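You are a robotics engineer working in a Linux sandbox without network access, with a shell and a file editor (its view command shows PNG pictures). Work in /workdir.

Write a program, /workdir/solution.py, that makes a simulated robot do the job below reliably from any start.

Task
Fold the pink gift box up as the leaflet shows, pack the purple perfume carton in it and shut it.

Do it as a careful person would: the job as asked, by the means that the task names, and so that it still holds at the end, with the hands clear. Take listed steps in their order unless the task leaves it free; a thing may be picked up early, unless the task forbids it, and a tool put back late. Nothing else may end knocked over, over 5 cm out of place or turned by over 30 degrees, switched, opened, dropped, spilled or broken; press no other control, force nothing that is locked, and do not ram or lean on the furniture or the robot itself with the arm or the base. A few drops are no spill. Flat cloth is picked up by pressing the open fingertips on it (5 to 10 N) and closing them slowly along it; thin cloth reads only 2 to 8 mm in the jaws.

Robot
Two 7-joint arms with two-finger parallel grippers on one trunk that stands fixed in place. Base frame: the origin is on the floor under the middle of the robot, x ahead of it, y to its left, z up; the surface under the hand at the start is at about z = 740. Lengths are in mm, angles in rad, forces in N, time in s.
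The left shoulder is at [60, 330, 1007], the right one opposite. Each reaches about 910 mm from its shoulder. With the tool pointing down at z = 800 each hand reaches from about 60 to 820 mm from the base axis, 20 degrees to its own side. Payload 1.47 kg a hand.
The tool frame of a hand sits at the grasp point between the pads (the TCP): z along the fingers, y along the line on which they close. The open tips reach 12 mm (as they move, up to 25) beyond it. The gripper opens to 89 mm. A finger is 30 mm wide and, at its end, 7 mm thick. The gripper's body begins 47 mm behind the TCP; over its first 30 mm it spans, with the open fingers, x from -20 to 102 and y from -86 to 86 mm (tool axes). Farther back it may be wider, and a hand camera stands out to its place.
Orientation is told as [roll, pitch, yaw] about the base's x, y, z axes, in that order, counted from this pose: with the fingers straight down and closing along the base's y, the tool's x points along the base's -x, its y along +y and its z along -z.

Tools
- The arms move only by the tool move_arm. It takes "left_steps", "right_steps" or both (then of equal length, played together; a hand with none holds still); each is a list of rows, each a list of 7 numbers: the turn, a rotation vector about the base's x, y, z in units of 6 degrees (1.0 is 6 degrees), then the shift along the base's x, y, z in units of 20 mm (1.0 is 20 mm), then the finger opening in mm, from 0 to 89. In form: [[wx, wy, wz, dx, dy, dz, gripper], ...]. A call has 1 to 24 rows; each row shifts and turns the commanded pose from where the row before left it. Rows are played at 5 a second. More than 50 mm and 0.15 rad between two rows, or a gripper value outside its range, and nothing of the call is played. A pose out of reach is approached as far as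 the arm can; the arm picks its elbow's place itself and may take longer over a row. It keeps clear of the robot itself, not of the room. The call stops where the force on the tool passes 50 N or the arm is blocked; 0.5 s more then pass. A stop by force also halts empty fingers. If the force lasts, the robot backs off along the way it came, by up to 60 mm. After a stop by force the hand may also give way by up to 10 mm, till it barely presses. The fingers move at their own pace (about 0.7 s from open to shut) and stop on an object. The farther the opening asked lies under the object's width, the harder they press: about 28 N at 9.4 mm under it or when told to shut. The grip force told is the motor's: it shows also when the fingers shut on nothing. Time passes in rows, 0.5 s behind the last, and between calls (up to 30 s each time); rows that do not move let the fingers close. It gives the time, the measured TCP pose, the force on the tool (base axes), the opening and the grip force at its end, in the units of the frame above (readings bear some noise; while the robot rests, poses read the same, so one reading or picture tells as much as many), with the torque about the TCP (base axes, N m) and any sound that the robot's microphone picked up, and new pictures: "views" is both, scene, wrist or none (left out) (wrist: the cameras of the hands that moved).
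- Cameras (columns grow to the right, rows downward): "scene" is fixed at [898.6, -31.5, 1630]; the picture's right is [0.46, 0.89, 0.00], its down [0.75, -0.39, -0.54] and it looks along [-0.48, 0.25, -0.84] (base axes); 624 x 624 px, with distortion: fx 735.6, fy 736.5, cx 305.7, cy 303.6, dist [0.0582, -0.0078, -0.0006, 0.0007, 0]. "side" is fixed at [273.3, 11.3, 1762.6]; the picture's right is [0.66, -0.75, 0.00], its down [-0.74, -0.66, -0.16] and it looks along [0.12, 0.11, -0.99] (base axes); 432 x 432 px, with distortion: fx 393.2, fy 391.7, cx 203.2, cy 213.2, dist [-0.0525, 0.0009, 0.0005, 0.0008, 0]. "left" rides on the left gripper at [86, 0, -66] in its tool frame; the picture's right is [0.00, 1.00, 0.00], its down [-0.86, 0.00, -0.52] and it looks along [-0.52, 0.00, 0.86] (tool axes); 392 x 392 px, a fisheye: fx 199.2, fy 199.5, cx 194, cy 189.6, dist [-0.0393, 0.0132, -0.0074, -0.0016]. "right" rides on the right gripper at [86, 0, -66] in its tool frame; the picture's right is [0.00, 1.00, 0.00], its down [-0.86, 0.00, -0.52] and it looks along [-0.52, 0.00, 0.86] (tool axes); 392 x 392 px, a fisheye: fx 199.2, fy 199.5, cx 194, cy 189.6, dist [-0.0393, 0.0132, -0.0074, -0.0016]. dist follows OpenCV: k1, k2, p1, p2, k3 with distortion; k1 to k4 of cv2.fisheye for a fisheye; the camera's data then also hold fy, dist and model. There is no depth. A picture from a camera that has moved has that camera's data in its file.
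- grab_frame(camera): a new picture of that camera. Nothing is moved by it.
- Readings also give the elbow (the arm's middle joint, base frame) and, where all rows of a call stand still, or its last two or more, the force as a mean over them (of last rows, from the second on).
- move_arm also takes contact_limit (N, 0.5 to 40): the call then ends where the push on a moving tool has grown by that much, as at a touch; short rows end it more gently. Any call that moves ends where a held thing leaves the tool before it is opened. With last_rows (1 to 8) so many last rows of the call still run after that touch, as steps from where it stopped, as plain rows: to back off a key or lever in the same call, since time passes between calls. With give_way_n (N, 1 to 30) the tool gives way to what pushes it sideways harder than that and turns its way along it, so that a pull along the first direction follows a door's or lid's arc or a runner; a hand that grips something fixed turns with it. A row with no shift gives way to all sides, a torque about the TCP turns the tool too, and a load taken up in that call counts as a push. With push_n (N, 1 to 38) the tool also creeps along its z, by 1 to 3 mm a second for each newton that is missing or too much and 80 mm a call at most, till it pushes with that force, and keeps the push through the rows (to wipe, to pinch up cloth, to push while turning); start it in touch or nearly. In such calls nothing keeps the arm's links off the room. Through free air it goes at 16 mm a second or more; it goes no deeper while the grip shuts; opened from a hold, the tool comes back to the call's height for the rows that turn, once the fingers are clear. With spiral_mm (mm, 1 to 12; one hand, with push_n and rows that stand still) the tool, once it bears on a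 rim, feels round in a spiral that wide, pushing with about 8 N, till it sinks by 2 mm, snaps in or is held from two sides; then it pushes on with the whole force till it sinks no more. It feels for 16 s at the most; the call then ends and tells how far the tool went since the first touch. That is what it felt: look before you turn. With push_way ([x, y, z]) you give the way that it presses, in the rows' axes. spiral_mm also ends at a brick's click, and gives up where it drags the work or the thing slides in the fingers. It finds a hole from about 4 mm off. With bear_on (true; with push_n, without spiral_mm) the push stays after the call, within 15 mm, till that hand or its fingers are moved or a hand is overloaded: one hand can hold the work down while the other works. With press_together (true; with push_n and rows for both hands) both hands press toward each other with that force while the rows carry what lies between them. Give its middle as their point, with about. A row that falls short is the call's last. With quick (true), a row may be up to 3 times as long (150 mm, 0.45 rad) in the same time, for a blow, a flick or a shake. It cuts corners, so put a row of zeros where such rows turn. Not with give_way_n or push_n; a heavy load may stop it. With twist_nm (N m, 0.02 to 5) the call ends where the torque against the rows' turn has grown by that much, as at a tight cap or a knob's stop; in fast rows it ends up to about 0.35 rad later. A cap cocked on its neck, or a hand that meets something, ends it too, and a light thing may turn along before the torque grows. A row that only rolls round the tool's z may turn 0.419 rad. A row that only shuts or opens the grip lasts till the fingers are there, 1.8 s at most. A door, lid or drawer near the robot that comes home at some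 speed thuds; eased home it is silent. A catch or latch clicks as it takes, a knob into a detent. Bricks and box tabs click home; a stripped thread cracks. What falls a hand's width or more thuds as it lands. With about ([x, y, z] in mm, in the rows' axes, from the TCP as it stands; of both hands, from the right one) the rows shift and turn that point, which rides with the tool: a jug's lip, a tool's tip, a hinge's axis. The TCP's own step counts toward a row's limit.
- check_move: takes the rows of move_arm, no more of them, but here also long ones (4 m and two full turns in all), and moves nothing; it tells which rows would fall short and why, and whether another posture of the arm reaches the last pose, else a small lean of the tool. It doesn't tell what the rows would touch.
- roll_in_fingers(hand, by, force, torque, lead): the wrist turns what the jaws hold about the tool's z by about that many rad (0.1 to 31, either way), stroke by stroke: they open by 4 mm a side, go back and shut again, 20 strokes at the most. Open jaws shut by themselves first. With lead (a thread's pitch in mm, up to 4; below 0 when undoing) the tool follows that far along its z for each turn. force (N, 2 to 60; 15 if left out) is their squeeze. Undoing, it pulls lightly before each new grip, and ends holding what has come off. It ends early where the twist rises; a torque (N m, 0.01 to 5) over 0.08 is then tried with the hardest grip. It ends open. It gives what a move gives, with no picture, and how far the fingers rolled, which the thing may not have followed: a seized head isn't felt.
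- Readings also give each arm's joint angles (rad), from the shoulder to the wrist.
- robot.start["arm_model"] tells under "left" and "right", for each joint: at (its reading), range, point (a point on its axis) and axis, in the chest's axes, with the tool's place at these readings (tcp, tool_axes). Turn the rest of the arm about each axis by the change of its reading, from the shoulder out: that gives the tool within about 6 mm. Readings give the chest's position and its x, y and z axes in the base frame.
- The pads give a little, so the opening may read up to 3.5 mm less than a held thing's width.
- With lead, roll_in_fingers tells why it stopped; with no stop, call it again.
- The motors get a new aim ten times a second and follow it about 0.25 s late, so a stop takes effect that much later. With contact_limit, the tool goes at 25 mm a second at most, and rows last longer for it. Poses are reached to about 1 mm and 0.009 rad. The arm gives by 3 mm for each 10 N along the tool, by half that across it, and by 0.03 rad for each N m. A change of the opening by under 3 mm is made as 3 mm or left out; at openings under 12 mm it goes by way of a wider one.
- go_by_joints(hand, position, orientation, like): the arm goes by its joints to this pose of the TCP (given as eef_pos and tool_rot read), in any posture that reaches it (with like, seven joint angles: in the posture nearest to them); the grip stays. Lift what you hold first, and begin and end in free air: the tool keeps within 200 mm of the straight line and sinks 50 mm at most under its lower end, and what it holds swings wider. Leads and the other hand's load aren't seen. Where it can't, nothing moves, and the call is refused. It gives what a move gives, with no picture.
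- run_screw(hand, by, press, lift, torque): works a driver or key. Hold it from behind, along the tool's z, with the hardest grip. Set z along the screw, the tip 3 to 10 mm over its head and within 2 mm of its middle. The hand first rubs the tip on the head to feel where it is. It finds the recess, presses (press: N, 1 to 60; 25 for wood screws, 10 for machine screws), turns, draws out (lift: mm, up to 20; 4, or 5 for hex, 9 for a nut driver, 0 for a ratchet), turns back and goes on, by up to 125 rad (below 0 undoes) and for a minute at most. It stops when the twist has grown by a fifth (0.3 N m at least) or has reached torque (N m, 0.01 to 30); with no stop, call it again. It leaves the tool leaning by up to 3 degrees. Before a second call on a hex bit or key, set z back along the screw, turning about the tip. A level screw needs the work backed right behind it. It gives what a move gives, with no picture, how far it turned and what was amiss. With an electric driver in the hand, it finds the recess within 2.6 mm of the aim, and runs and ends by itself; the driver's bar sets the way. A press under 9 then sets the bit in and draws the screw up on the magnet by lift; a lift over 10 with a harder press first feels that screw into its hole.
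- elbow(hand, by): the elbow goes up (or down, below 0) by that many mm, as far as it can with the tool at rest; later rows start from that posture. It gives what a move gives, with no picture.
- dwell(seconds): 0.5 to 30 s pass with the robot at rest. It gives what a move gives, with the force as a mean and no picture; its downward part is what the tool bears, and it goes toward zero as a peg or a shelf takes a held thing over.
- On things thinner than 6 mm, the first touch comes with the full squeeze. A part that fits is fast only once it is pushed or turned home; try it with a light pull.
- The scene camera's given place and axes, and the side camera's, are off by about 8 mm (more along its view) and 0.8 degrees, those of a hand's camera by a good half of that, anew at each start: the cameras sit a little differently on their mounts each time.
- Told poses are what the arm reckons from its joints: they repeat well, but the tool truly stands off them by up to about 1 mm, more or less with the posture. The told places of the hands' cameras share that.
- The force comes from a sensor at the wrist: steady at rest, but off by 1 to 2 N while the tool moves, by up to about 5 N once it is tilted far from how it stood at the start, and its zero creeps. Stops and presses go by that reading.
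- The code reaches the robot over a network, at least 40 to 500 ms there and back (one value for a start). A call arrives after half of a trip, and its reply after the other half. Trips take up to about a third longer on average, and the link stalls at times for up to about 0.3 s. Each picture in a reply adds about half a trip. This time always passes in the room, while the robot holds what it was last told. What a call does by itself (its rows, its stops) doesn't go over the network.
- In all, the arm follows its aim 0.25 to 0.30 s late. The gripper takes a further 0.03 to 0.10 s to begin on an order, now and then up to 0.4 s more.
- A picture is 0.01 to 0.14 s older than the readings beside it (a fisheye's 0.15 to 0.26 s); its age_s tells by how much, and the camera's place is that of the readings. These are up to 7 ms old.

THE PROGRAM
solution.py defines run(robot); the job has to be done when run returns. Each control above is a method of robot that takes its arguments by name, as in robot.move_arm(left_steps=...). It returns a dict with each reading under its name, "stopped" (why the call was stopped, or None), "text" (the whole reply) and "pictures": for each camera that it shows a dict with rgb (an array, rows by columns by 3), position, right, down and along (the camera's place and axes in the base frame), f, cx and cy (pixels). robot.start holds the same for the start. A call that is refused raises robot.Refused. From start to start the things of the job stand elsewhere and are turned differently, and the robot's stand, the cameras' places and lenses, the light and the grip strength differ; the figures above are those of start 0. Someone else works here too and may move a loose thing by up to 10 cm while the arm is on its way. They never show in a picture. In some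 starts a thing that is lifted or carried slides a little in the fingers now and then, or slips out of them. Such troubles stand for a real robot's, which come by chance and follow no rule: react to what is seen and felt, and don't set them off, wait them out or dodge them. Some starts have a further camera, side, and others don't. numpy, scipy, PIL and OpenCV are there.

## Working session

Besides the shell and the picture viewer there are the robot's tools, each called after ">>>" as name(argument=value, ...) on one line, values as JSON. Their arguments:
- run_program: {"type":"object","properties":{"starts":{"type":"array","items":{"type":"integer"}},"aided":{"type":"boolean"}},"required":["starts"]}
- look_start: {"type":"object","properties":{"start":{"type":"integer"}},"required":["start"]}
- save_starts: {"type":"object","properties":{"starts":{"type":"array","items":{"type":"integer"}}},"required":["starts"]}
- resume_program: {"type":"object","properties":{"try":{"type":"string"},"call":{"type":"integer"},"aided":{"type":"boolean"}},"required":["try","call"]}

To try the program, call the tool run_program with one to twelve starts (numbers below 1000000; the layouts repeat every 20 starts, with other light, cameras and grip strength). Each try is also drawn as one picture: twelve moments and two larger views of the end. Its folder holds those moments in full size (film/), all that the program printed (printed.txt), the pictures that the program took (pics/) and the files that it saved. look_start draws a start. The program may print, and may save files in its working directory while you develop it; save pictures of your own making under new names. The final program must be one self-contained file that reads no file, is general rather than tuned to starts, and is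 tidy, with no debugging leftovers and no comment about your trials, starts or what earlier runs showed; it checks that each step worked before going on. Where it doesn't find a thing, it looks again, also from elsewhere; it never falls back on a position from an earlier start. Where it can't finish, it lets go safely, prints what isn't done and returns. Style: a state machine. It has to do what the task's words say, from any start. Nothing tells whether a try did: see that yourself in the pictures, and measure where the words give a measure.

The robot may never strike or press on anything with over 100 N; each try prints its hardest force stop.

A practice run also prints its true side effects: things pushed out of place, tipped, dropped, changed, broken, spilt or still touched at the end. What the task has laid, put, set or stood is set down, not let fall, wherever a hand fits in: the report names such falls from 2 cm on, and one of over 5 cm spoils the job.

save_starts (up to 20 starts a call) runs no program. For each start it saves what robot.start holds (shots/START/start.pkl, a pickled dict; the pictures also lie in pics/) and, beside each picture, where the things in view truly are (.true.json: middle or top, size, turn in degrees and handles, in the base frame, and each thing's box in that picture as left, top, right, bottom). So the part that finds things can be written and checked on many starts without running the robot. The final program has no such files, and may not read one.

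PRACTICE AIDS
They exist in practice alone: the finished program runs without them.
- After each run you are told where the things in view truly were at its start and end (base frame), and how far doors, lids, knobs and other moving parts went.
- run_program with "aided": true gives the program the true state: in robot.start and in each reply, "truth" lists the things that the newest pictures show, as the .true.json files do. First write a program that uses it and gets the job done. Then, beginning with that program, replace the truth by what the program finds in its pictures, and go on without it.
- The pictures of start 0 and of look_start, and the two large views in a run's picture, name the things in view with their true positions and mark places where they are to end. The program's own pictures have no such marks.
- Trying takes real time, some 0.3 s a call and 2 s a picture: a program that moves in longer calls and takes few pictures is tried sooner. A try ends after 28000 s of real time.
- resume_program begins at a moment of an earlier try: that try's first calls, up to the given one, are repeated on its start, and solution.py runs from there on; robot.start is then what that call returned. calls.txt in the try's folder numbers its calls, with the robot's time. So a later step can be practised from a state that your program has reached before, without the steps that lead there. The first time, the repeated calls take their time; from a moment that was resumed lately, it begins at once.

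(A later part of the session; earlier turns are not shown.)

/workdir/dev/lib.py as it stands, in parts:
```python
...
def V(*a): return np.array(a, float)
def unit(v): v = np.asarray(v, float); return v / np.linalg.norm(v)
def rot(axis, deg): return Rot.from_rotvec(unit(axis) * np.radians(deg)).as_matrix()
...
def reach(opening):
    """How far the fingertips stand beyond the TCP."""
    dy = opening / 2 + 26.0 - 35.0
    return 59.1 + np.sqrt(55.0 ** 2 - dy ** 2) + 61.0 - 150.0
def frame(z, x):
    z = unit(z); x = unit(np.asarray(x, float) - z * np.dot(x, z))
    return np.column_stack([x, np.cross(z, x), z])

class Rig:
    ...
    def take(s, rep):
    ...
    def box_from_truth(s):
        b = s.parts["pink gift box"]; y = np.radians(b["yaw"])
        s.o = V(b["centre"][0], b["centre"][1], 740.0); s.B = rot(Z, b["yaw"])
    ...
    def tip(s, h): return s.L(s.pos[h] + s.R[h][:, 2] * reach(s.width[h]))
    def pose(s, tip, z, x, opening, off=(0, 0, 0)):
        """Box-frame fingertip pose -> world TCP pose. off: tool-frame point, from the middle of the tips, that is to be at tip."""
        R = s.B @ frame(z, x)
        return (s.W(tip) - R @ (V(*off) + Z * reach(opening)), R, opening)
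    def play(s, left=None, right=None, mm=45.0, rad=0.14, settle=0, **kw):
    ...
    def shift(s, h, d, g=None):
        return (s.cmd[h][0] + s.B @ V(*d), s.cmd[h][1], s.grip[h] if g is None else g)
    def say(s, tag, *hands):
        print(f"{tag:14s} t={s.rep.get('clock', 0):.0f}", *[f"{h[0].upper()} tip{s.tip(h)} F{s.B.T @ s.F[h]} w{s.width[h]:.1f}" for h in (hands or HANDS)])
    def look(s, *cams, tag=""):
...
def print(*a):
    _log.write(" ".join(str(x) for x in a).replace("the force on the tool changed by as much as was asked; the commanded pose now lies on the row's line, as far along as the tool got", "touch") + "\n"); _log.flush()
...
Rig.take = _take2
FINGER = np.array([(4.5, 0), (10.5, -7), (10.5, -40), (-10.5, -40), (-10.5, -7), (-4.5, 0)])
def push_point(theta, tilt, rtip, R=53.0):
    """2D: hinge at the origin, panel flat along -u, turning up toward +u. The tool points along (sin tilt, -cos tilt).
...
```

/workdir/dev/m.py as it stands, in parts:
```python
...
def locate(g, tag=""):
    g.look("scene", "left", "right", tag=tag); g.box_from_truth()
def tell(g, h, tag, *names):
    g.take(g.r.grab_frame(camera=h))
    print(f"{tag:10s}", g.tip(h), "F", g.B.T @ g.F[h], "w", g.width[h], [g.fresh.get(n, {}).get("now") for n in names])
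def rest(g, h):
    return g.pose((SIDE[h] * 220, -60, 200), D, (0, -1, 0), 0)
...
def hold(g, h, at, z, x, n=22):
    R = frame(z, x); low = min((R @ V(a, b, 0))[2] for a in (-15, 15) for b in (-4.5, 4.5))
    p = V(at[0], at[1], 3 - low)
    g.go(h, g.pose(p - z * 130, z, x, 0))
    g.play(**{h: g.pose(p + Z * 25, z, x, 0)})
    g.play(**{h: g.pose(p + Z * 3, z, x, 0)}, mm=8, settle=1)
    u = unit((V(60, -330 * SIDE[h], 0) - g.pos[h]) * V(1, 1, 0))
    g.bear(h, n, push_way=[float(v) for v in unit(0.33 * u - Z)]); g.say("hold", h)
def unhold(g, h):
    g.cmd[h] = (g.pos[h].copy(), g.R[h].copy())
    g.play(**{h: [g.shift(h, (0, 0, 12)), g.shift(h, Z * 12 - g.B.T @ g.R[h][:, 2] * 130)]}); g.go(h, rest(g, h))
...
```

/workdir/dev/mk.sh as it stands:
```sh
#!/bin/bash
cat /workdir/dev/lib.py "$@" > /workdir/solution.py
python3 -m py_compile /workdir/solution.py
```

```bash
cd /workdir; cat dev/m.py; cat dev/r1.py dev/r2.py
```

```text
D = V(0, 0, -1)
def lean(x=0, y=0):
    """Tool direction with the wrist leaning toward +x / +y by these degrees."""
    return unit(V(-np.tan(np.radians(x)), -np.tan(np.radians(y)), -1))
def sd(a): return np.sin(np.radians(a))
def cd(a): return np.cos(np.radians(a))
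SIDE = {"left": -1, "right": 1}
OTHER = {"left": "right", "right": "left"}
def locate(g, tag=""):
    g.look("scene", "left", "right", tag=tag); g.box_from_truth()
def tell(g, h, tag, *names):
    g.take(g.r.grab_frame(camera=h))
    print(f"{tag:10s}", g.tip(h), "F", g.B.T @ g.F[h], "w", g.width[h], [g.fresh.get(n, {}).get("now") for n in names])
def rest(g, h):
    return g.pose((SIDE[h] * 220, -60, 200), D, (0, -1, 0), 0)
def away(g, h, d=(0, 0, 120)):
    g.play(**{h: g.shift(h, d)}); g.go(h, rest(g, h))
def hold(g, h, at, z, x, n=22):
    R = frame(z, x); low = min((R @ V(a, b, 0))[2] for a in (-15, 15) for b in (-4.5, 4.5))
    p = V(at[0], at[1], 3 - low)
    g.go(h, g.pose(p - z * 130, z, x, 0))
    g.play(**{h: g.pose(p + Z * 25, z, x, 0)})
    g.play(**{h: g.pose(p + Z * 3, z, x, 0)}, mm=8, settle=1)
    u = unit((V(60, -330 * SIDE[h], 0) - g.pos[h]) * V(1, 1, 0))
    g.bear(h, n, push_way=[float(v) for v in unit(0.33 * u - Z)]); g.say("hold", h)
def unhold(g, h):
    g.cmd[h] = (g.pos[h].copy(), g.R[h].copy())
    g.play(**{h: [g.shift(h, (0, 0, 12)), g.shift(h, Z * 12 - g.B.T @ g.R[h][:, 2] * 130)]}); g.go(h, rest(g, h))
def pad_pose(g, p, out, tilt, cam, op):
    z = -Z * cd(tilt) - out * sd(tilt); R = frame(z, cam)
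    return g.pose(p, z, cam, op, off=(0, np.sign(R[:, 1] @ out) * op / 2, 0))
def peel(g, h, hinge, out, radius, angles, force, cam, op=42, tilt=8):
    hinge = V(*hinge); out = V(*out)
    P = lambda r, z: pad_pose(g, hinge + out * r + Z * (z - 1.5), out, tilt, cam, op)
    g.go(h, P(radius + 6, 90)); g.play(**{h: P(radius + 6, 8)}, settle=2)
    g.play(**{h: P(radius + 6, -0.3)}, mm=4, settle=2)
    g.play(**{h: [g.shift(h, (0, 0, 0))] * 16}, push_n=force + 3, push_way=[float(v) for v in g.B @ -out]); g.say("edge", h)
    e = lambda a: out * cd(a) + Z * sd(a)
    top, rows = angles
    way = [g.shift(h, radius * (e(t) - e(0))) for t in np.r_[np.degrees(V(.7, 1.4, 2.5, 4) / radius), np.linspace(0, top, rows + 1)[2:]]]
    g.play(**{h: way}, push_n=force, push_way=[float(v) for v in g.B @ -e(top / 2)], views="wrist")
    print("peeled", g.tip(h), g.B.T @ g.F[h], [g.fresh.get(n, {}).get("now") for n in ("front wall", "back wall", "lid", h + " outer wall", h + " wall top", h + " inner wall")])
def crease_back(g):
    hold(g, "left", (25, 76), lean(-20, 20), (1, 0, 0), 32)
    peel(g, "right", (30, 54, 1.5), (0, -1, 0), 161.3, (42, 16), 10, (1, 0, 0))
    g.play(right=g.shift("right", (0, -60, -45)), mm=10); away(g, "right", (0, -20, 80))
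    unhold(g, "left")
def back_wall(g, top=140):
    hold(g, "right", (30, -30), lean(30, -40), (1, 0, 0))
    locate(g, "held")
    z = lean(-50, 0); x = (0, -1, 0)
    def P(a, r=115, gap=17): return g.pose((-105, 54 + r * cd(a) + gap * sd(a), 1.5 + r * sd(a) - gap * cd(a)), z, x, 0)
    g.go("left", g.pose((-190, 170, 120), z, x, 0))
    g.play(left=g.pose((-145, 175, 15), z, x, 0), settle=1); g.play(left=[g.pose((-140, 175, 5.5), z, x, 0), g.pose((-105, 175, 5.5), z, x, 0)], mm=10)
    last = 14
    for a in (40, 70, 100, 120, top):
        g.play(left=[P(t) for t in np.linspace(last, a, 5)[1:]], settle=1); last = a
        tell(g, "left", f"back {a}", "back wall", "lid", "left lid wing")
    g.play(left=[P(t) for t in np.linspace(top, 55, 8)[1:]])
    g.play(left=g.shift("left", (-90, 0, 30))); g.go("left", rest(g, "left"))
    unhold(g, "right")
def front_wall(g, top=150):
    hold(g, "left", (0, 12), lean(-35, 12), (0, -1, 0), 32)
    peel(g, "right", (30, -54, 1.5), (0, -1, 0), 53.3, (46, 12), 12, (1, 0, 0))
    g.play(right=g.shift("right", (0, -45, 0)), mm=15); tell(g, "right", "free", "front wall")
    z = lean(0, -40)
    def P(theta, r=42):
        u, w = push_point(theta, 40, r); return g.pose((35, -54 + u, 1.5 + w), z, (1, 0, 0), 0)
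    g.play(right=g.pose((35, -130, 30), z, (1, 0, 0), 0), settle=2)
    g.play(right=g.pose((35, -122, 9), z, (1, 0, 0), 0))
    last = 20
    for a in (60, 100, 130, top):
        g.play(right=[P(t) for t in np.linspace(last, a, 6)[1:]], settle=1); last = a
        tell(g, "right", f"front {a}", "front wall")
    g.play(right=g.shift("right", (0, -50, 70)), mm=20); g.go("right", rest(g, "right"))
    unhold(g, "left")
def ears(g, h, top=135):
    s = SIDE[h]; o = OTHER[h]
    hold(g, o, (-s * 10, 0), lean(-s * 25, 0), (0, -1, 0))
    z = lean(s * 40, 0); x = (0, -1, 0)
    for t in (-1, 1):
        def P(a, r=32, gap=14): return g.pose((s * (90 + r * cd(a) + gap * sd(a)), t * (54 - r * sd(a) + gap * cd(a)), 20), z, x, 0)
        g.go(h, g.pose((s * 190, t * 100, 90), z, x, 0))
        g.play(**{h: [g.pose((s * 150, t * 100, 20), z, x, 0), g.pose((s * 122, t * 98, 20), z, x, 0)]})
        last = 0
        for a in (45, 90, top):
            g.play(**{h: [P(b) for b in np.linspace(last, a, 5)[1:]]}, settle=1); last = a
            tell(g, h, f"ear {a}", h + (" front ear" if t < 0 else " back ear"), "front wall" if t < 0 else "back wall")
        g.play(**{h: g.shift(h, (s * 80, -t * 10, 60))}, mm=20)
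    g.go(h, rest(g, h)); unhold(g, o)

def carton(g):
    c = g.parts["purple perfume carton"]; return V(c["centre"][0], c["centre"][1], 740), c["yaw"]
def down(at, z, yaw, op):
    """World pose: fingertips at height z over the table, camera toward this azimuth."""
    return (V(at[0], at[1], 740 + z + reach(op)), frame(D, (cd(yaw), sd(yaw), 0)), op)
def near(a, b, step=180): return b + (a - b + step / 2) % step - step / 2
def park_carton(g):
    at, yaw = carton(g); yaw = near(yaw, 140); h = "right"
    g.go(h, down(at, 140, yaw, 85)); g.play(right=down(at, 12, yaw, 85), mm=20, settle=1)
    p, R, _ = down(at, 12, yaw, 85); p = p + Z * (reach(50) - reach(85))
    g.play(right=(p, R, 60)); g.play(right=(p, R, 48), settle=3); print("grip", g.width[h], g.rep["right_grasp_force"])
    g.play(right=g.shift(h, (0, 0, 60)), mm=15, settle=3); print("weight", g.F[h])
    to = V(g.o[0] - 10, -265, 0)
    g.play(right=down(to, 72, 180, 48), mm=30); g.play(right=down(to, 17, 180, 48), mm=20)
    g.play(right=down(to, 8, 180, 48), mm=3, contact_limit=4); g.say("set", h)
    g.play(right=g.shift(h, (0, 0, 0), 75), settle=2); g.play(right=g.shift(h, (0, 0, 120)))
    g.go(h, rest(g, h))
def yaw_of(g): return np.degrees(np.arctan2(g.B[1, 0], g.B[0, 0]))
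def drag(g, shift, turn):
    h = "left"; yaw = yaw_of(g); at = g.o.copy()
    az = min((yaw - 90, yaw + 90), key=lambda a: abs(near(a + turn / 2, -100, 360) + 100))
    g.go(h, down(at, 90, az, 89)); g.play(left=down(at, 7, az, 89), settle=1)
    g.play(left=[g.shift(h, (0, 0, 0))] * 6, push_n=12); g.say("press", h)
    p0, R0_ = g.cmd[h]
    legs = max(1, int(np.ceil(abs(turn) / 9)))
    way = [(p0 + shift * k / legs + Y * (0 if k == legs else 20 * (-1) ** (k + 1)), rot(Z, turn * k / legs) @ R0_, 89) for k in range(1, legs + 1)]
    for i in range(0, legs, 4):
        g.play(left=[(V(p[0], p[1], g.pos[h][2]), R, o) for p, R, o in way[i:i + 4]], mm=8, push_n=12); g.say("slid", h)
    g.play(left=g.shift(h, (0, 0, 10))); g.play(left=g.shift(h, (0, 0, 100)))
def square(g, to):
    for i in range(5):
        turn = near(-90 - yaw_of(g), 0, 360); shift = V(to[0] - g.o[0], to[1] - g.o[1], 0)
        print("square", g.o, yaw_of(g))
        if abs(turn) < 8 and np.linalg.norm(shift) < 15: break
        drag(g, shift * 1.2, np.clip(turn * 2, -100, 100)); locate(g)
    g.go("left", rest(g, "left"))
def run(robot):
    g = Rig(robot); g.box_from_truth()
    for h in HANDS: g.go(h, rest(g, h))
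    locate(g); park_carton(g); locate(g); print(carton(g))
    square(g, (470, 50)); locate(g); print(g.o, g.parts["pink gift box"]["yaw"])
    crease_back(g); o, B = g.o, g.B; locate(g, "creased")
    if g.parts["back wall"]["now"] < 11: return
    back_wall(g); locate(g, "back")
    front_wall(g); locate(g, "front")
    if g.parts["front wall"]["now"] < 11: return
    ears(g, "right"); locate(g, "ears")
    ears(g, "left"); locate(g, "ears")
def run(robot):
    g = Rig(robot); locate(g)
    back_wall(g); locate(g, "back")
    if g.parts["back wall"]["now"] < 30: return
    front_wall(g); locate(g, "front")
    if g.parts["front wall"]["now"] < 11: return
    ears(g, "right"); locate(g, "ears")
    ears(g, "left"); locate(g, "ears")
```

View /workdir/start0/pics/000_scene.png

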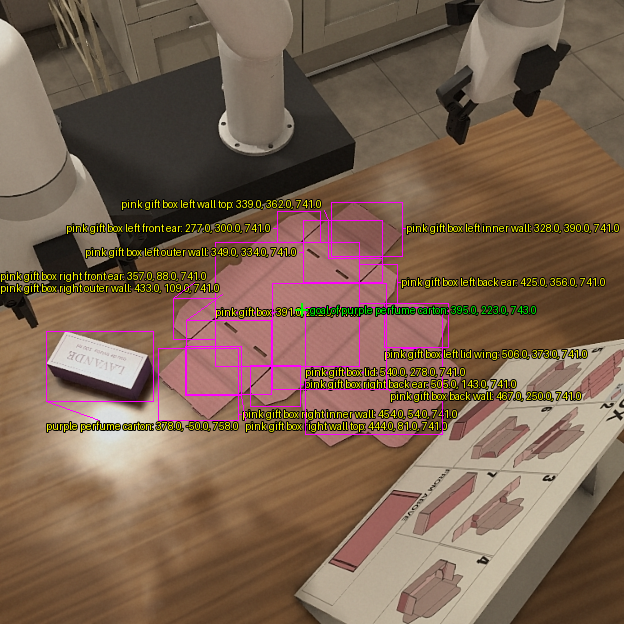

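```bash
cd /workdir; ls runs/026_start3 runs/026_start3/pics runs/024_start3 | head -80; cat runs/026_start3/log.txt; cat runs/024_start3/log.txt; cat dev/e10.py; cat dev/e7.py; ls *.png 2>/dev/null; cat dev/cam.py dev/mont.py dev/tv.py
```

```text
runs/024_start3:
calls.txt
film
film.png
log.txt
pics
printed.txt
solution.py

runs/026_start3:
calls.txt
film
film.png
log.txt
pics
printed.txt
solution.py

runs/026_start3/pics:
121_right.json
121_right.png
122_scene.json
122_scene.png
123_left.json
123_left.png
124_right.json
124_right.png
137_right.json
137_right.png
138_right.json
138_right.png
140_right.json
140_right.png
141_right.json
141_right.png
142_right.json
142_right.png
143_right.json
143_right.png
144_right.json
144_right.png
145_right.json
145_right.png
149_right.json
149_right.png
151_right.json
151_right.png
152_right.json
152_right.png
153_right.json
153_right.png
  >  LLW=8 box (array([464.,  59.,   1.]), -89.0, 0)
hold           t=197 L tip[-1.6 11.3  5.1] F[ 0.2 -3.7 28.2] w0.0
p0 [  29.9 -113.8    1. ] [ 0.4 -1.4  3.3]
p1 [  30.4 -106.5    0.8] [  2.9 -11.9   6.5] [0. 0. 1.]
3 [-0.4 -1.1 26.6] [-1.  2.  1.] pad [  30.3 -104.3    0.8] F [-1.4  7.2  0.4] angle 0.5 edge z 2.0 Fr 7.2 Ft 0.5 42.0
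6 [-0.8  0.  26.3] [-0.9  3.   1. ] pad [  30.5 -103.     2.1] F [-1.4  8.4  1.3] angle 2.0 edge z 3.4 Fr 8.4 Ft 1.6 42.4
9 [-0.8  0.1 26. ] [-0.9  3.   1. ] pad [  30.6 -102.9    4.3] F [-2.2 10.   0.9] angle 4.2 edge z 5.4 Fr 9.9 Ft 1.6 42.8
12 [-1.3  0.7 27.7] [-0.9  4.   1. ] pad [  31.  -100.7    7.3] F [-1.5  9.1  1.1] angle 7.3 edge z 8.3 Fr 8.9 Ft 2.3 42.4
15 [-0.9  1.2 27. ] [-0.9  4.   1. ] pad [  30.8 -100.6    8.8] F [-2.5 11.7  1.6] angle 9.0 edge z 9.8 Fr 11.4 Ft 3.4 42.8
18 [-0.7  2.  26.4] [-0.9  5.   1. ] pad [ 31.  -99.9  11.6] F [-2.8 12.3  1.7] angle 11.9 edge z 12.5 Fr 11.6 Ft 4.2 43.2
21 [-1.3  2.4 26.6] [-0.9  6.   1. ] pad [ 30.8 -90.5  17.4] F [-0.1  0.1 -0.2] angle 0.0 edge z 1.5 Fr 0.1 Ft -0.2 40.8
p0 [  29.5 -112.3    0.7] [ 1.4 -0.6  2.1]
p1 [  29.1 -106.3    0.6] [  3.9 -17.    8.6] [0. 0. 1.]
3 [-1.5  4.1 25.6] [-0.9  2.   1. ] pad [  29.  -104.3    1. ] F [-2.8 12.7 -2.3] angle -0.0 edge z 1.5 Fr 12.7 Ft -2.3 44.4
6 [-1.5  4.1 25.4] [-0.9  2.   1. ] pad [  29.  -104.2    1.8] F [-1.8 12.8  0.5] angle 0.8 edge z 2.2 Fr 12.8 Ft 0.7 44.4
9 [-1.9  4.5 25.5] [-0.8  4.   1. ] pad [ 29.7 -93.3   7.4] F [-0.2  0.1  0.4] angle 0.6 edge z 2.1 Fr 0.1 Ft 0.4 42.0
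  >  FW=1 LOW=1 ROW=1 box (array([465.,  60.,   1.]), -89.0, 0)
hold           t=124 R tip[ 31.6 -30.1   8.4] F[-1.3  0.6 23.3] w0.0
  > held BW=10 FW=1 LOW=1 ROW=1 box (array([0., 0., 1.]), -89.0, 0)
back 40    [-105.2  153.3   62.5] F [-2.   2.7 -1.8] w 0.0 [37.6, 7.1, 14.2]
back 70    [-104.9  109.1  103.6] F [-1.7  2.7 -2.5] w 0.0 [62.5, 8.0, 17.0]
back 100   [-104.6   50.3  117.3] F [-0.8  3.1 -1.7] w 0.0 [92.2, 7.9, 14.6]
back 120   [-104.4   11.3  110. ] F [-1.1  2.5 -0.5] w 0.0 [111.8, 7.3, 14.2]
back 140   [-105.4  -22.2   88.8] F [-0.7  3.2  0.1] w 0.0 [129.6, 6.6, 19.4]
  > back LLW=8 box (array([ 1., -1.,  1.]), -89.0, 0)
hold           t=196 L tip[-1.3 10.9  5. ] F[-1.3 -6.3 34.9] w0.0
edge           t=211 R tip[ 29.9 -81.    3.3] F[  2.2 -14.5   6.1] w44.4
peeled [ 30.3 -39.3  33.3] [ 0.4 -0.4 -0.1] [0.1, 60.3, 0.6, 0.2, 0.0, None]
free       [ 30.4 -83.5  32.7] F [ 0.3  0.2 -0.3] w 41.5 [0.1]
front 60   [ 34.4 -83.6  32.9] F [ 0.6 -0.3 -0.5] w 0.0 [0.1]
front 100  [ 35.2 -51.1  44.5] F [ 0.5  0.3 -0.2] w 0.0 [0.1]
front 130  [ 34.9 -27.9  34.1] F [0.2 0.1 0. ] w 0.0 [0.1]
front 150  [ 35.1 -19.1  24.9] F [ 0.5 -0.1 -0.3] w 0.0 [0.1]
  > front LLW=8 lid=0 box (array([-6. , -0.9,  1. ]), -87.0, 0)
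def run(robot):
    g = Rig(robot); locate(g)
    hold(g, "left", (0, 12), lean(-35, 12), (0, -1, 0), 26)
    h = "right"; out = V(0, -1, 0); hinge = V(30, -54, 1.5); radius = 53.3; cam = (1, 0, 0)
    e = lambda a: out * cd(a) + Z * sd(a)
    g.go(h, pad_pose(g, hinge + out * 65 + Z * 80, out, 10, cam, 40))
    for tilt, op, force, step, rows in ((8, 42, 12, 3, 1), (8, 42, 17, 3, 1)):
        P = lambda r, z: pad_pose(g, hinge + out * r + Z * (z - 1.5), out, tilt, cam, op)
        pad = lambda: g.L(g.pos[h] + g.R[h] @ V(0, np.sign((g.B.T @ g.R[h])[:, 1] @ out) * g.width[h] / 2, reach(g.width[h])))
        g.play(right=P(radius + 6, 8), settle=2)
        g.play(right=P(radius + 6, -0.3), mm=4, settle=2); print("p0", pad(), g.B.T @ g.F[h])
        g.play(right=[g.shift(h, (0, 0, 0))] * 16, push_n=force, push_way=[float(v) for v in g.B @ -out], views="wrist"); print("p1", pad(), g.B.T @ g.F[h], g.L(g.parts["pink gift box"]["centre"]))
        for a in range(0, 33, step):
            g.play(right=[g.shift(h, radius * (e(a + step * (k + 1) / rows) - e(a))) for k in range(rows)], push_n=force, push_way=[float(v) for v in g.B @ -e(a + step / 2)], views="wrist")
            t = g.fresh["front wall"]["now"]; F = -g.B.T @ g.F[h]
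            print(a + step, g.B.T @ g.F["left"], g.L(g.parts["pink gift box"]["centre"]), "pad", pad(), "F", F, "angle", t, f"edge z {1.5 + radius * sd(t):.1f} Fr {-F @ e(t):.1f} Ft {F @ e(t + 90):.1f}", g.width[h])
            if np.linalg.norm(F) < 2: break
        g.play(right=g.shift(h, (0, -35, 0)), mm=10); g.box_from_truth()
        if t > 20: break
def run(robot):
    g = Rig(robot); g.box_from_truth()
    for h in HANDS: g.go(h, rest(g, h))
    hold(g, "left", (15, 5), lean(-30, 15), (0, -1, 0), 34)
    h = "right"; out = V(0, -1, 0); hinge = V(30, -54, 1.5); radius = 53.3; cam = (1, 0, 0)
    e = lambda a: out * cd(a) + Z * sd(a)
    g.go(h, pad_pose(g, hinge + out * 65 + Z * 80, out, 10, cam, 40))
    for tilt, op, force, rows, top in ((10, 40, 9, 10, 11), (10, 40, 9, 5, 11), (10, 40, 9, 2, 11), (10, 40, 14, 5, 11), (10, 40, 14, 2, 11), (5, 70, 9, 5, 11), (5, 70, 12, 3, 11), (20, 40, 9, 5, 11), (5, 70, 12, 12, 36)):
        P = lambda r, z: pad_pose(g, hinge + out * r + Z * (z - 1.5), out, tilt, cam, op)
        pad = lambda: g.L(g.pos[h] + g.R[h] @ V(0, np.sign((g.B.T @ g.R[h])[:, 1] @ out) * g.width[h] / 2, reach(g.width[h])))
        g.play(right=P(radius + 7, 8), settle=2); f0 = g.F[h][2]
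        g.play(right=P(radius + 7, 4.5 * sd(tilt) - 1), mm=4, settle=2); df = g.F[h][2] - f0
        g.play(right=g.shift(h, (0, 0, max(0, (df - 0.7) / 5.4))), settle=1); p0 = pad(); df2 = g.F[h][2] - f0
        g.play(right=[g.shift(h, (0, 0, 0))] * 12, push_n=force, push_way=[float(v) for v in g.B @ -out]); p1 = pad(); F1 = g.B.T @ g.F[h]
        way = [g.shift(h, radius * (e(t) - e(0))) for t in np.linspace(0, top, rows + 1)[1:]]
        g.play(right=way, push_n=force, push_way=[float(v) for v in g.B @ -e(top / 2)], views="wrist")
        a = g.fresh["front wall"]["now"]
        print((tilt, op, force, rows), f"df {df:.1f} {df2:.1f}", "p0", p0, "p1", p1, "F1", F1, "p2", pad(), "F", g.B.T @ g.F[h], "angle", a, f"edge z {1.5 + radius * sd(a):.1f}")
        g.play(right=g.shift(h, (0, -25, 0)), mm=10)
        g.box_from_truth()
import numpy as np, cv2, json, pickle
def load(path):
    c=json.load(open(path[:-4]+'.json')); c={k:(np.array(v) if isinstance(v,list) else v) for k,v in c.items()}
    c['rgb']=cv2.imread(path)[:,:,::-1].copy(); return c
def project(c,P):
    d=np.asarray(P,float)-c['position']; x,y,z=d@c['right'],d@c['down'],d@c['along']; k=c['dist']
    if c['model']=='fisheye':
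        r=np.hypot(x,y)+1e-9; t=np.arctan2(r,z); s=t*(1+k[0]*t**2+k[1]*t**4+k[2]*t**6+k[3]*t**8)/r; u,v=x*s,y*s
    else:
        a,b=x/z,y/z; r2=a*a+b*b; s=1+k[0]*r2+k[1]*r2**2+k[4]*r2**3
        u=a*s+2*k[2]*a*b+k[3]*(r2+2*a*a); v=b*s+k[2]*(r2+2*b*b)+2*k[3]*a*b
    return np.stack([c['f']*u+c['cx'],c['fy']*v+c['cy']],-1)
def topview(c,xr,yr,step,z=741.5):
    xs=np.arange(xr[1],xr[0],-step); ys=np.arange(yr[1],yr[0],-step)
    P=np.stack([*np.meshgrid(xs,ys,indexing='ij'),np.full((len(xs),len(ys)),z)],-1)
    uv=project(c,P).astype(np.float32)
    return cv2.remap(c['rgb'],uv[...,0],uv[...,1],cv2.INTER_LINEAR)
#!/usr/bin/env python3
"""mont.py out cols size files...  (file[:x0,y0,x1,y1])"""
import sys, cv2, numpy as np, os
out, cols, size = sys.argv[1], int(sys.argv[2]), int(sys.argv[3])
ims=[]
for f in sys.argv[4:]:
    c=None
    if ':' in f: f,c=f.split(':'); c=[int(v) for v in c.split(',')]
    im=cv2.imread(f)
    if c: im=im[c[1]:c[3],c[0]:c[2]]
    k=size/im.shape[1]
    im=cv2.resize(im,(size,int(round(im.shape[0]*k))),interpolation=cv2.INTER_CUBIC if k>1 else cv2.INTER_AREA)
    cv2.putText(im,os.path.basename(f)[:-4],(4,16),0,0.5,(0,255,255),1,cv2.LINE_AA)
    ims.append(im)
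H=max(i.shape[0] for i in ims)
ims=[np.pad(i,((0,H-i.shape[0]),(0,0),(0,0))) for i in ims]
while len(ims)%cols: ims.append(np.zeros_like(ims[0]))
cv2.imwrite(out,np.vstack([np.hstack(ims[k:k+cols]) for k in range(0,len(ims),cols)]),[cv2.IMWRITE_JPEG_QUALITY,90])
import sys; sys.path.insert(0,'/workdir/dev')
from cam import *
import glob
ims=[]
for s in range(20):
    c=load(glob.glob(f'/workdir/shots/{s}/pics/*scene.png')[0])
    im=topview(c,(100,900),(-500,600),3.4).copy()
    for x in range(200,900,100): cv2.line(im,(0,int((900-x)/3.4)),(8,int((900-x)/3.4)),(255,255,0))
    for y in range(-400,600,200): cv2.line(im,(int((600-y)/3.4),228),(int((600-y)/3.4),236),(255,255,0))
    cv2.putText(im,str(s),(12,18),0,0.6,(0,255,0),2); ims.append(im)
cv2.imwrite('/tmp/tv.jpg',np.vstack([np.hstack(ims[i:i+5]) for i in range(0,20,5)])[:,:,::-1])
```

```bash
cd /workdir; cat > dev/geo.py <<'EOF'
import numpy as np, cv2
from scipy.spatial.transform import Rotation as Rot
import sys; sys.path.insert(0,'/workdir/dev')
exec(open('/workdir/dev/lib.py').read().split('class Rig')[0])
def sd(a): return np.sin(np.radians(a))
def cd(a): return np.cos(np.radians(a))
def lean(x=0, y=0): return unit(V(-np.tan(np.radians(x)), -np.tan(np.radians(y)), -1))
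def rect(x0,x1,y0,y1): return [(x0,y0),(x1,y0),(x1,y1),(x0,y1)]
# name: parent, hinge point, outward direction, outline
PAN={'base':(None,None,None,rect(-93,93,-54,54)),
 'front':('base',(0,-54),(0,-1),rect(-90,90,-107.3,-54)),
 'back':('base',(0,54),(0,1),rect(-90,90,54,107)),
 'lid':('back',(0,107),(0,1),rect(-82,82,107,211.6)),
 'tuck':('lid',(0,211.6),(0,1),[(-82,211.6),(82,211.6),(82,245),(70,258),(-70,258),(-82,245)])}
for s,n in((-1,'L'),(1,'R')):
    for t,w in((-1,'front'),(1,'back')):
        PAN[n+w+'ear']=(w,(s*90,0),(s,0),[(s*a,t*b) for a,b in[(90,57),(135,57),(139.5,62),(139.5,89.5),(115,104),(90,105)]])
    PAN[n+'wing']=('lid',(s*82,0),(s,0),[(s*a,b) for a,b in[(82,112),(100,116),(114,127),(123,141),(126.7,157),(126.7,190),(82,208)]])
    PAN[n+'A']=('base',(s*93.2,0),(s,0),rect(s*93.2,s*146.3,-55.5,55.5))
    PAN[n+'B']=(n+'A',(s*146.3,0),(s,0),rect(s*146.3,s*153.2,-52,52))
    PAN[n+'C']=(n+'B',(s*153.2,0),(s,0),[(s*153.2,-51.3),(s*204.6,-48.5),(s*204.6,48.5),(s*153.2,51.3)])
def place(ang):
    T={'base':(np.eye(3),np.zeros(3))}
    for n,(p,h,o,_) in PAN.items():
        if p is None: continue
        R=rot(np.cross(V(*o,0),Z),ang.get(n,0)); h=V(*h,1.5); A,t=T[p]
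        T[n]=(A@R,t+A@(h-R@h))
    return T
def hand(op):
    """Surface points; origin at the middle of the tips, tool axes."""
    P=[]
    def slab(b0,b1,x0,x1,f,step=4):
        for b in np.linspace(b0,b1,int((b1-b0)/step)+2):
            y0,y1=f(b)
            for x in np.linspace(x0,x1,int((x1-x0)/step)+2): P.extend([(x,y0,-b),(x,y1,-b)])
            for y in np.linspace(y0,y1,int(abs(y1-y0)/step)+2):
                P.extend([(x0,y,-b),(x1,y,-b)])
                if b in(b0,b1): P.extend((x,y,-b) for x in np.linspace(x0,x1,int((x1-x0)/step)+2))
    r=reach(op)
    for s in(-1,1):
        slab(0,7,-15,15,lambda b:(s*op/2,s*(op/2+4.5+6*b/7)),3)
        slab(7,36,-15,15,lambda b:(s*op/2,s*(op/2+10.5)))
        slab(36,65,-16,16,lambda b:(s*op/2,s*(op/2+12+29*(b-36)/29)))
        slab(65,r+90,-18,18,lambda b:(0,s*np.interp(b,[65,r+90],[op/2+41,52])),6)
    slab(r+47,r+77,-20,20,lambda b:(-52,52),8); slab(r+77,r+230,-40,40,lambda b:(-52,52),10)
    slab(r+47,r+100,58,102,lambda b:(-22,22),8); slab(r+90,r+125,30,100,lambda b:(-22,22),10)
    return np.array(P)
_H={}
def cloud(tip,z,x,op=0,skip=0):
    if op not in _H: _H[op]=hand(op)
    H=_H[op]; H=H[H[:,2]<=-skip]
    return H@frame(z,x).T+V(*tip)
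def polydist(Q,poly):
    poly=np.array(poly,float); a=poly; b=np.roll(poly,-1,0); d=b-a
    w=Q[:,None]-a; t=np.clip((w*d).sum(-1)/(d*d).sum(-1),0,1)
    e=np.linalg.norm(w-t[...,None]*d,axis=-1).min(1)
    c=d[:,0]*w[...,1]-d[:,1]*w[...,0]
    return np.where((c>=0).all(1)|(c<=0).all(1),0,e)
def clear(P,ang,names=None):
    T=place(ang); out={}
    for n in names or PAN:
        R,t=T[n]; Q=(P-t)@R
        out[n]=float(np.hypot(polydist(Q[:,:2],PAN[n][3]),Q[:,2]-1.5).min()-1.5)
    return out
def worst(P,ang,names=None,k=3):
    c=clear(P,ang,names); c['table']=P[:,2].min()
    return ' '.join(f'{n}={c[n]:.0f}' for n in sorted(c,key=c.get)[:k])
def between(P,Q):
    from scipy.spatial import cKDTree
    return cKDTree(P).query(Q)[0].min()
EOF
cat > /tmp/s1.py <<'EOF'
exec(open('/workdir/dev/geo.py').read())
import itertools
res=[]
for tx,ty in((80,-30),(80,-40),(60,-35)):
  for az in(-80,-65,-50,-35,-20):
    for tilt in(45,52,58):
      z=-V(cd(az)*sd(tilt),sd(az)*sd(tilt),cd(tilt))
      for ca in(-90,-60,60,90):
        up=unit(Z-z*z[2]); x=rot(z,ca)@up
        R=frame(z,x); low=min((R@V(a,b,0))[2] for a in(-15,15) for b in(-4.5,4.5))
        P=cloud((tx,ty,3-low),z,x,skip=10)
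        if P[P[:,2].argmin(),2]<4 : continue
        for a in(150,145,140,135):
            c=min(clear(P,{'back':a},['back','lid','tuck','Rwing','Rbackear']).values())
            if c>5: res.append((a,round(c),tx,ty,az,tilt,ca,round(cloud((tx,ty,3-low),z,x,skip=50)[:,2].min()))); break
for r in sorted(res)[::-1][:14]: print(r)
EOF
python3 /tmp/s1.py
```

```text
(135, 16, 80, -40, -80, 52, 90, 10)
(135, 16, 80, -40, -80, 52, -90, 10)
(135, 12, 60, -35, -80, 52, 90, 10)
(135, 12, 60, -35, -80, 52, -90, 10)
(135, 11, 80, -40, -65, 52, 90, 10)
(135, 11, 80, -40, -65, 52, -90, 10)
(135, 11, 80, -40, -80, 52, 60, 13)
(135, 9, 80, -30, -80, 52, 90, 10)
(135, 9, 80, -30, -80, 52, -90, 10)
(135, 8, 80, -40, -65, 52, -60, 13)
(135, 7, 80, -40, -20, 52, 60, 13)
(135, 7, 80, -40, -35, 52, 60, 13)
(135, 7, 80, -40, -80, 45, 90, 20)
(135, 7, 80, -40, -80, 45, -90, 20)
```

```bash
cd /workdir
cat > dev/n.py <<'EOF'

TIP = np.array([(a, b, c) for a in (-15, 15) for b, c in ((-4.5, 0), (4.5, 0), (-10.5, -7), (10.5, -7))])
def touch(g, p, n, z, x):
    """Closed fingers just touching the plane through p with normal n, at p."""
    C = TIP @ frame(z, x).T; d = C @ n
    return g.pose(V(*p) - n * d.min(), z, x, 0)
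def angles(g, *names):
    g.take(g.r.grab_frame(camera="scene")); a = dict(g.fresh)
    return [a.get(n, {}).get("now") for n in names]
def back_wall(g):
    hold(g, "right", (45, -35), unit(V(-0.07, sd(51), -cd(51))), (1, 0, 0))
    locate(g, "held")
    z = lean(-50, 0); x = (0, -1, 0)
    def P(a, r=115, gap=17): return g.pose((-105, 54 + r * cd(a) + gap * sd(a), 1.5 + r * sd(a) - gap * cd(a)), z, x, 0)
    def Q(a, xx, r=120):
        n = V(0, sd(a), -cd(a)); return touch(g, V(xx, 54 + r * cd(a), 1.5 + r * sd(a)) + 1.5 * n, n, z, x)
    g.go("left", g.pose((-190, 170, 120), z, x, 0))
    g.play(left=g.pose((-145, 175, 15), z, x, 0), settle=1); g.play(left=[g.pose((-140, 175, 6), z, x, 0), g.pose((-105, 175, 6), z, x, 0)], mm=10)
    g.play(left=[P(t) for t in np.linspace(14, 90, 12)[1:]] + [Q(t, np.interp(t, (90, 120), (-105, -68))) for t in np.linspace(90, 135, 8)[1:]], settle=1)
    tell(g, "left", "back 135", "back wall", "lid", "left lid wing"); g.say("hold")
    g.cmd["right"] = (g.pos["right"].copy(), g.R["right"].copy())
    g.play(right=[g.shift("right", (0, -3, 5)), g.shift("right", (0, -70, 22)), g.shift("right", (60, -190, 50))], mm=25)
    g.look("scene", "left", "right", tag="released"); g.say("rel", "left")
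    y = g.tip("left")[1]
    for a in (150, 160, 168):
        r = (54 - y) / -cd(a) - 15 * sd(a) * 0
        g.play(left=Q(a, -68, r), mm=8, settle=2); g.look("scene", "left", tag=f"down {a}"); g.say("", "left")
    g.play(left=[Q(a, -68, 100) for a in np.linspace(168, 95, 9)[1:]] + [P(t) for t in (85, 75)])
    g.play(left=g.shift("left", (-90, 0, 30))); g.go("left", rest(g, "left")); g.go("right", rest(g, "right"))
def front_wall(g, top=152):
    a = g.parts["back wall"]["now"]; tip_back = 28
    def T(a, r, op):
        e = V(0, cd(a), sd(a)); return g.pose(V(-20, 54, 1.5) + e * r, -e, (-1, 0, 0), op)
    g.go("left", T(a, 235, 60)); g.play(left=T(a, 180 + reach(60) * 0, 60), mm=20, settle=1)
    g.play(left=T(a, 178, 0), settle=4); g.say("pinch", "left"); print(g.rep["left_grasp_force"])
    z = lean(0, -52)
    g.go("right", g.pose((40, -150, 40), z, (1, 0, 0), 0))
    g.play(left=[T(b, 178, 0) for b in np.linspace(a, a - tip_back, 7)[1:]], settle=2); g.look("scene", "right", "left", tag="tipped"); g.say("tipped")
    print({k: (g.L(v["centre"]), v.get("tilt")) for k, v in g.parts.items() if k in ("front wall", "pink gift box")})
    g.play(right=g.pose((40, -125, 9), z, (1, 0, 0), 0), settle=1); g.play(right=g.pose((40, -88, 6.5), z, (1, 0, 0), 0), mm=10)
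    g.play(left=[T(b, 178, 0) for b in np.linspace(a - tip_back, a - 12, 4)[1:]], settle=1)
    g.play(left=T(a - 12, 178, 50), settle=3); g.play(left=T(a - 12, 240, 50)); g.look("scene", "right", tag="laid")
    zz = lean(-35, -3); xx = (0, -1, 0)
    g.play(left=g.pose((-70, -10, 230), zz, xx, 0)); g.play(left=g.pose((-12, 10, 30), zz, xx, 0), settle=1)
    g.play(left=g.pose((-12, 12, 7.5), zz, xx, 0), mm=4, settle=1)
    u = unit((V(60, 330, 0) - g.pos["left"]) * V(1, 1, 0))
    g.bear("left", 24, push_way=[float(v) for v in unit(0.33 * u - Z)]); g.say("hold"); g.look("scene", "right", tag="pressed"); g.box_from_truth()
    def P(theta, r=42):
        tilt = np.interp(theta, (30, 70), (52, 40))
        u, w = push_point(theta, tilt, np.interp(theta, (30, 70), (33, r))); return g.pose((40, -54 + u, 1.5 + w), lean(0, -tilt), (1, 0, 0), 0)
    last = 35
    for a in (70, 100, 130, top):
        g.play(right=[P(t) for t in np.linspace(last, a, 6)[1:]], settle=1); last = a
        tell(g, "right", f"front {a}", "front wall")
    g.play(right=[P(t) for t in np.linspace(top, 70, 6)[1:]] + [g.pose((60, -150, 90), lean(0, -40), (1, 0, 0), 0)]); g.go("right", rest(g, "right"))
    unhold(g, "left")
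EOF
cat > dev/r2.py <<'EOF'
def run(robot):
    g = Rig(robot); locate(g)
    back_wall(g); locate(g, "back")
    if g.parts["back wall"]["now"] < 60: return
    front_wall(g); locate(g, "front")
EOF
cat > /tmp/s1.py <<'EOF'
exec(open('/workdir/dev/geo.py').read())
H=cloud((45,-35,7),unit(V(-0.07, sd(51), -cd(51))),(1,0,0),skip=10)
for a in (130,135,140): print(a,worst(H,{'back':a}))
L=cloud((-12,12,6),lean(-35,-3),(0,-1,0),skip=10)
for th in (70,100,130,152):
    u,w=push_point(th,40,42) if 0 else (None,None)
src=open('/workdir/dev/lib.py').read(); exec(src[src.index('FINGER ='):])
for th in (40,70,100,130,152):
    tilt=np.interp(th,(30,70),(52,40)); u,w=push_point(th,tilt,np.interp(th,(30,70),(33,42)))
    P=cloud((40,-54+u,1.5+w),lean(0,-tilt),(1,0,0)); A={'back':88,'front':th}
    print(th,worst(P,A),'|',worst(L,A,k=4),'|',between(P,L))
EOF
python3 /tmp/s1.py; dev/mk.sh dev/m.py dev/n.py dev/r2.py
```

```text
130 base=2 front=4 table=5
135 base=2 front=4 table=5
140 lid=1 tuck=1 base=2
40 front=-0 table=11 Rfrontear=34 | base=5 Lwing=7 lid=8 table=8 | 58.88019559119937
70 front=0 Rfrontear=34 table=35 | front=-1 base=5 Lwing=7 lid=8 | 56.403287174827646
100 front=-0 Rfrontear=34 base=38 | front=2 base=5 Lwing=7 lid=8 | 54.599576023392274
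130 front=-0 base=29 table=32 | base=5 front=7 Lwing=7 lid=8 | 43.81971155690303
152 front=0 base=17 table=20 | front=1 base=5 Lfrontear=7 Lwing=7 | 33.40904329319995
```

```bash
cd /workdir; sed -i 's/L=cloud((-12,12,6),lean(-35,-3)/L=cloud((-18,10,5),lean(-25,0)/' /tmp/s1.py; python3 /tmp/s1.py | tail -5; sed -i 's/zz = lean(-35, -3)/zz = lean(-25, 0)/; s/(-12, 10, 30)/(-18, 10, 34)/; s/(-12, 12, 7.5)/(-18, 10, 6.5)/' dev/n.py; dev/mk.sh dev/m.py dev/n.py dev/r2.py
```

```text
40 front=-0 table=11 Rfrontear=34 | Lwing=5 lid=5 base=7 tuck=8 | 54.525203410976985
70 front=0 Rfrontear=34 table=35 | Lwing=5 lid=5 base=7 front=8 | 52.250792482834896
100 front=-0 Rfrontear=34 base=38 | Lwing=5 lid=5 front=6 base=7 | 45.10664708545446
130 front=-0 base=29 table=32 | Lwing=5 lid=5 base=7 tuck=8 | 33.983799794103476
152 front=0 base=17 table=20 | front=0 Lwing=5 lid=5 base=7 | 23.282357647108082
```

>>> resume_program(try="023_start3", call=55, aided=true)

```text
start 3: the program ran to its end; ended at 170 s after 39 calls; force stops 0; side effects: none; picture: runs/027_start3/film.png
truly, at the start (base frame, mm): pink gift box middle [475.0, 142.0, 741.0], turned -97.0 degrees; purple perfume carton middle [557.0, -112.0, 758.0], turned 21.0 degrees; pink gift box inside top [479.0, 142.0, 743.0], turned -97.0 degrees; pink gift box right inner wall middle [452.0, -36.0, 741.0], turned to 0.0 degrees (shut 90.0, open 0.0); pink gift box right wall top middle [456.0, -7.0, 741.0], turned to 0.0 degrees (shut 90.0, open 0.0); pink gift box right back ear middle [539.0, 19.0, 741.0], turned to 0.0 degrees (shut 90.0, open 0.0); pink gift box right outer wall middle [460.0, 23.0, 741.0], turned to -0.0 degrees (shut 90.0, open 0.0); pink gift box right lid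 wing middle [622.0, 21.0, 741.0], turned to 0.0 degrees (shut 90.0, open 0.0); pink gift box right front ear middle [382.0, 40.0, 741.0], turned to -0.0 degrees (shut 90.0, open 0.0); pink gift box left front ear middle [411.0, 265.0, 741.0], turned to -0.0 degrees (shut 90.0, open 0.0); pink gift box front wall middle [396.0, 152.0, 741.0], turned to 0.0 degrees (shut 90.0, open 0.0); pink gift box left outer wall middle [491.0, 261.0, 741.0], turned to -0.0 degrees (shut 90.0, open 0.0); pink gift box back wall middle [555.0, 132.0, 741.0], turned to -0.0 degrees (shut 90.0, open 0.0); pink gift box left wall top middle [494.0, 291.0, 741.0], turned to 0.0 degrees (shut 90.0, open 0.0); pink gift box left inner wall middle [498.0, 320.0, 741.0], turned to 0.0 degrees (shut 90.0, open 0.0); pink gift box lid middle [633.0, 122.0, 741.0], turned to -0.0 degrees (shut 90.0, open 0.0)
truly, at the end (base frame, mm): pink gift box middle [454.0, 51.0, 742.0], turned -97.0 degrees; purple perfume carton middle [466.0, -264.0, 758.0], turned 0.0 degrees; pink gift box inside top [458.0, 50.0, 743.0], turned -97.0 degrees; pink gift box right inner wall middle [433.0, -127.0, 742.0], turned to -0.0 degrees (shut 90.0, open 0.0); pink gift box right wall top middle [436.0, -98.0, 742.0], turned to -0.0 degrees (shut 90.0, open 0.0); pink gift box left inner wall middle [475.0, 229.0, 742.0], turned to -0.0 degrees (shut 90.0, open 0.0); pink gift box right outer wall middle [440.0, -68.0, 742.0], turned to 0.2 degrees (shut 90.0, open 0.0); pink gift box left wall top middle [471.0, 200.0, 742.0], turned to -0.0 degrees (shut 90.0, open 0.0); pink gift box left front ear middle [389.0, 173.0, 742.0], turned to 0.3 degrees (shut 90.0, open 0.0); pink gift box right front ear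 middle [362.0, -52.0, 742.0], turned to 0.1 degrees (shut 90.0, open 0.0); pink gift box left outer wall middle [468.0, 170.0, 742.0], turned to 0.4 degrees (shut 90.0, open 0.0); pink gift box right back ear middle [518.0, -71.0, 746.0], turned to 0.4 degrees (shut 90.0, open 0.0); pink gift box left back ear middle [545.0, 154.0, 746.0], turned to 0.2 degrees (shut 90.0, open 0.0); pink gift box right lid wing middle [599.0, -68.0, 760.0], turned to 0.1 degrees (shut 90.0, open 0.0); pink gift box front wall middle [374.0, 60.0, 742.0], turned to -0.0 degrees (shut 90.0, open 0.0); pink gift box back wall middle [533.0, 41.0, 747.0], turned to 10.8 degrees (shut 90.0, open 0.0)
truly, parts that move: pink gift box right inner wall turns from 90 (shut) to 0 (open) degrees: 0 at the start, 0 to 0 on the way, -0 at the end; pink gift box right wall top turns from 90 (shut) to 0 (open) degrees: 0 at the start, 0 to 0 on the way, -0 at the end; pink gift box right back ear turns from 90 (shut) to 0 (open) degrees: 0 at the start, 0 to 0.4 on the way, 0.4 at the end; pink gift box right outer wall turns from 90 (shut) to 0 (open) degrees: -0 at the start, -0 to 1 on the way, 0.2 at the end; pink gift box right lid wing turns from 90 (shut) to 0 (open) degrees: 0 at the start, 0 to 0.1 on the way, 0.1 at the end; pink gift box right front ear turns from 90 (shut) to 0 (open) degrees: -0 at the start, -0 to 0.1 on the way, 0.1 at the end; pink gift box left front ear turns from 90 (shut) to 0 (open) degrees: -0 at the start, -0 to 0.3 on the way, 0.3 at the end; pink gift box front wall turns from 90 (shut) to 0 (open) degrees: 0 at the start, 0 to 0.7 on the way, -0 at the end
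```

```bash
cd /workdir; dev/lg
```

```text
/workdir/runs/027_start3/
  >  FW=1 LOW=1 ROW=1 box (array([465.,  60.,   1.]), -89.0, 0)
hold           t=117 R tip[ 45.1 -35.2   8.4] F[ 3.1 -3.3 25.3] w0.0
  > held BW=10 FW=1 LOW=1 ROW=1 box (array([0., 0., 2.]), -89.0, 0)
   OFF left 8.1 0.017 left joints allow a turn about the tool's z of: [6.283, -0.698]
   OFF left 9.0 0.011 left joints allow a turn about the tool's z of: [5.236, -0.698]
back 135   [-59.8 -24.6  96.1] F [-0.3  1.6 -0.7] w 0.0 [9.7, -1.3, None]
hold           t=0 L tip[-59.8 -24.6  96.1] F[-0.3  1.6 -0.7] w0.0 R tip[ 45.5 -34.1   8.4] F[ 3.7 -1.8 24.8] w0.0
  > released BW=11 LLW=13 lid=-1 box (array([  8.8, -11.2,   2. ]), -97.0, 0)
rel            t=0 L tip[-60.  -24.1  95.8] F[-0.2  1.5 -0.6] w0.0
  > down 150 BW=11 LLW=13 lid=-1 box (array([  8.8, -11.2,   2. ]), -97.0, 0)
               t=0 L tip[-68.7 -18.   56.9] F[-0.4  1.2 -0.8] w0.0
  > down 160 BW=11 LLW=13 lid=-1 box (array([  8.8, -11.2,   2. ]), -97.0, 0)
               t=0 L tip[-68.5 -21.1  39. ] F[-0.4  1.4 -1. ] w0.0
  > down 168 BW=11 LLW=13 lid=-1 box (array([  8.8, -11.2,   2. ]), -97.0, 0)
               t=0 L tip[-67.7 -22.2  26.2] F[-0.5  1.5 -1. ] w0.0
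  > back BW=11 box (array([  8.8, -11.2,   2. ]), -97.0, 0)
```

```bash
cd /workdir; ls runs/027_start3/film; sed -n 55,100p runs/027_start3/calls.txt | cut -c1-220; python3 dev/mont.py /tmp/a.jpg 3 420 $(ls runs/027_start3/film/* | sed -n '5,10p')
```

```text
00_107s.png
01_107s.png
02_114s.png
03_129s.png
04_140s.png
05_143s.png
06_145s.png
07_147s.png
08_149s.png
09_169s.png
10_169s.png
11_170s.png
55 107.1 s grab_frame
56 107.2 s grab_frame
57 107.4 s grab_frame
58 107.5 s grab_frame
59 111.7 s move_arm
60 113.7 s move_arm
61 115.2 s move_arm
62 117.4 s move_arm
63 117.5 s grab_frame
64 117.6 s grab_frame
65 117.7 s grab_frame
66 123.3 s move_arm
67 128.7 s move_arm
68 131.2 s move_arm
69 133.4 s move_arm
70 135.2 s move_arm
71 139.7 s move_arm
72 139.8 s grab_frame
73 142.4 s move_arm
74 142.6 s grab_frame
75 142.7 s grab_frame
76 142.9 s grab_frame
77 145.2 s move_arm
78 145.2 s grab_frame
79 145.4 s grab_frame
80 147.1 s move_arm
81 147.2 s grab_frame
82 147.3 s grab_frame
83 148.8 s move_arm
84 148.8 s grab_frame
85 149.0 s grab_frame
86 151.8 s move_arm
87 153.1 s move_arm
88 158.6 s move_arm
89 164.0 s move_arm
90 165.8 s move_arm
91 169.2 s move_arm
92 169.2 s grab_frame
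93 169.4 s grab_frame
94 169.5 s grab_frame
```

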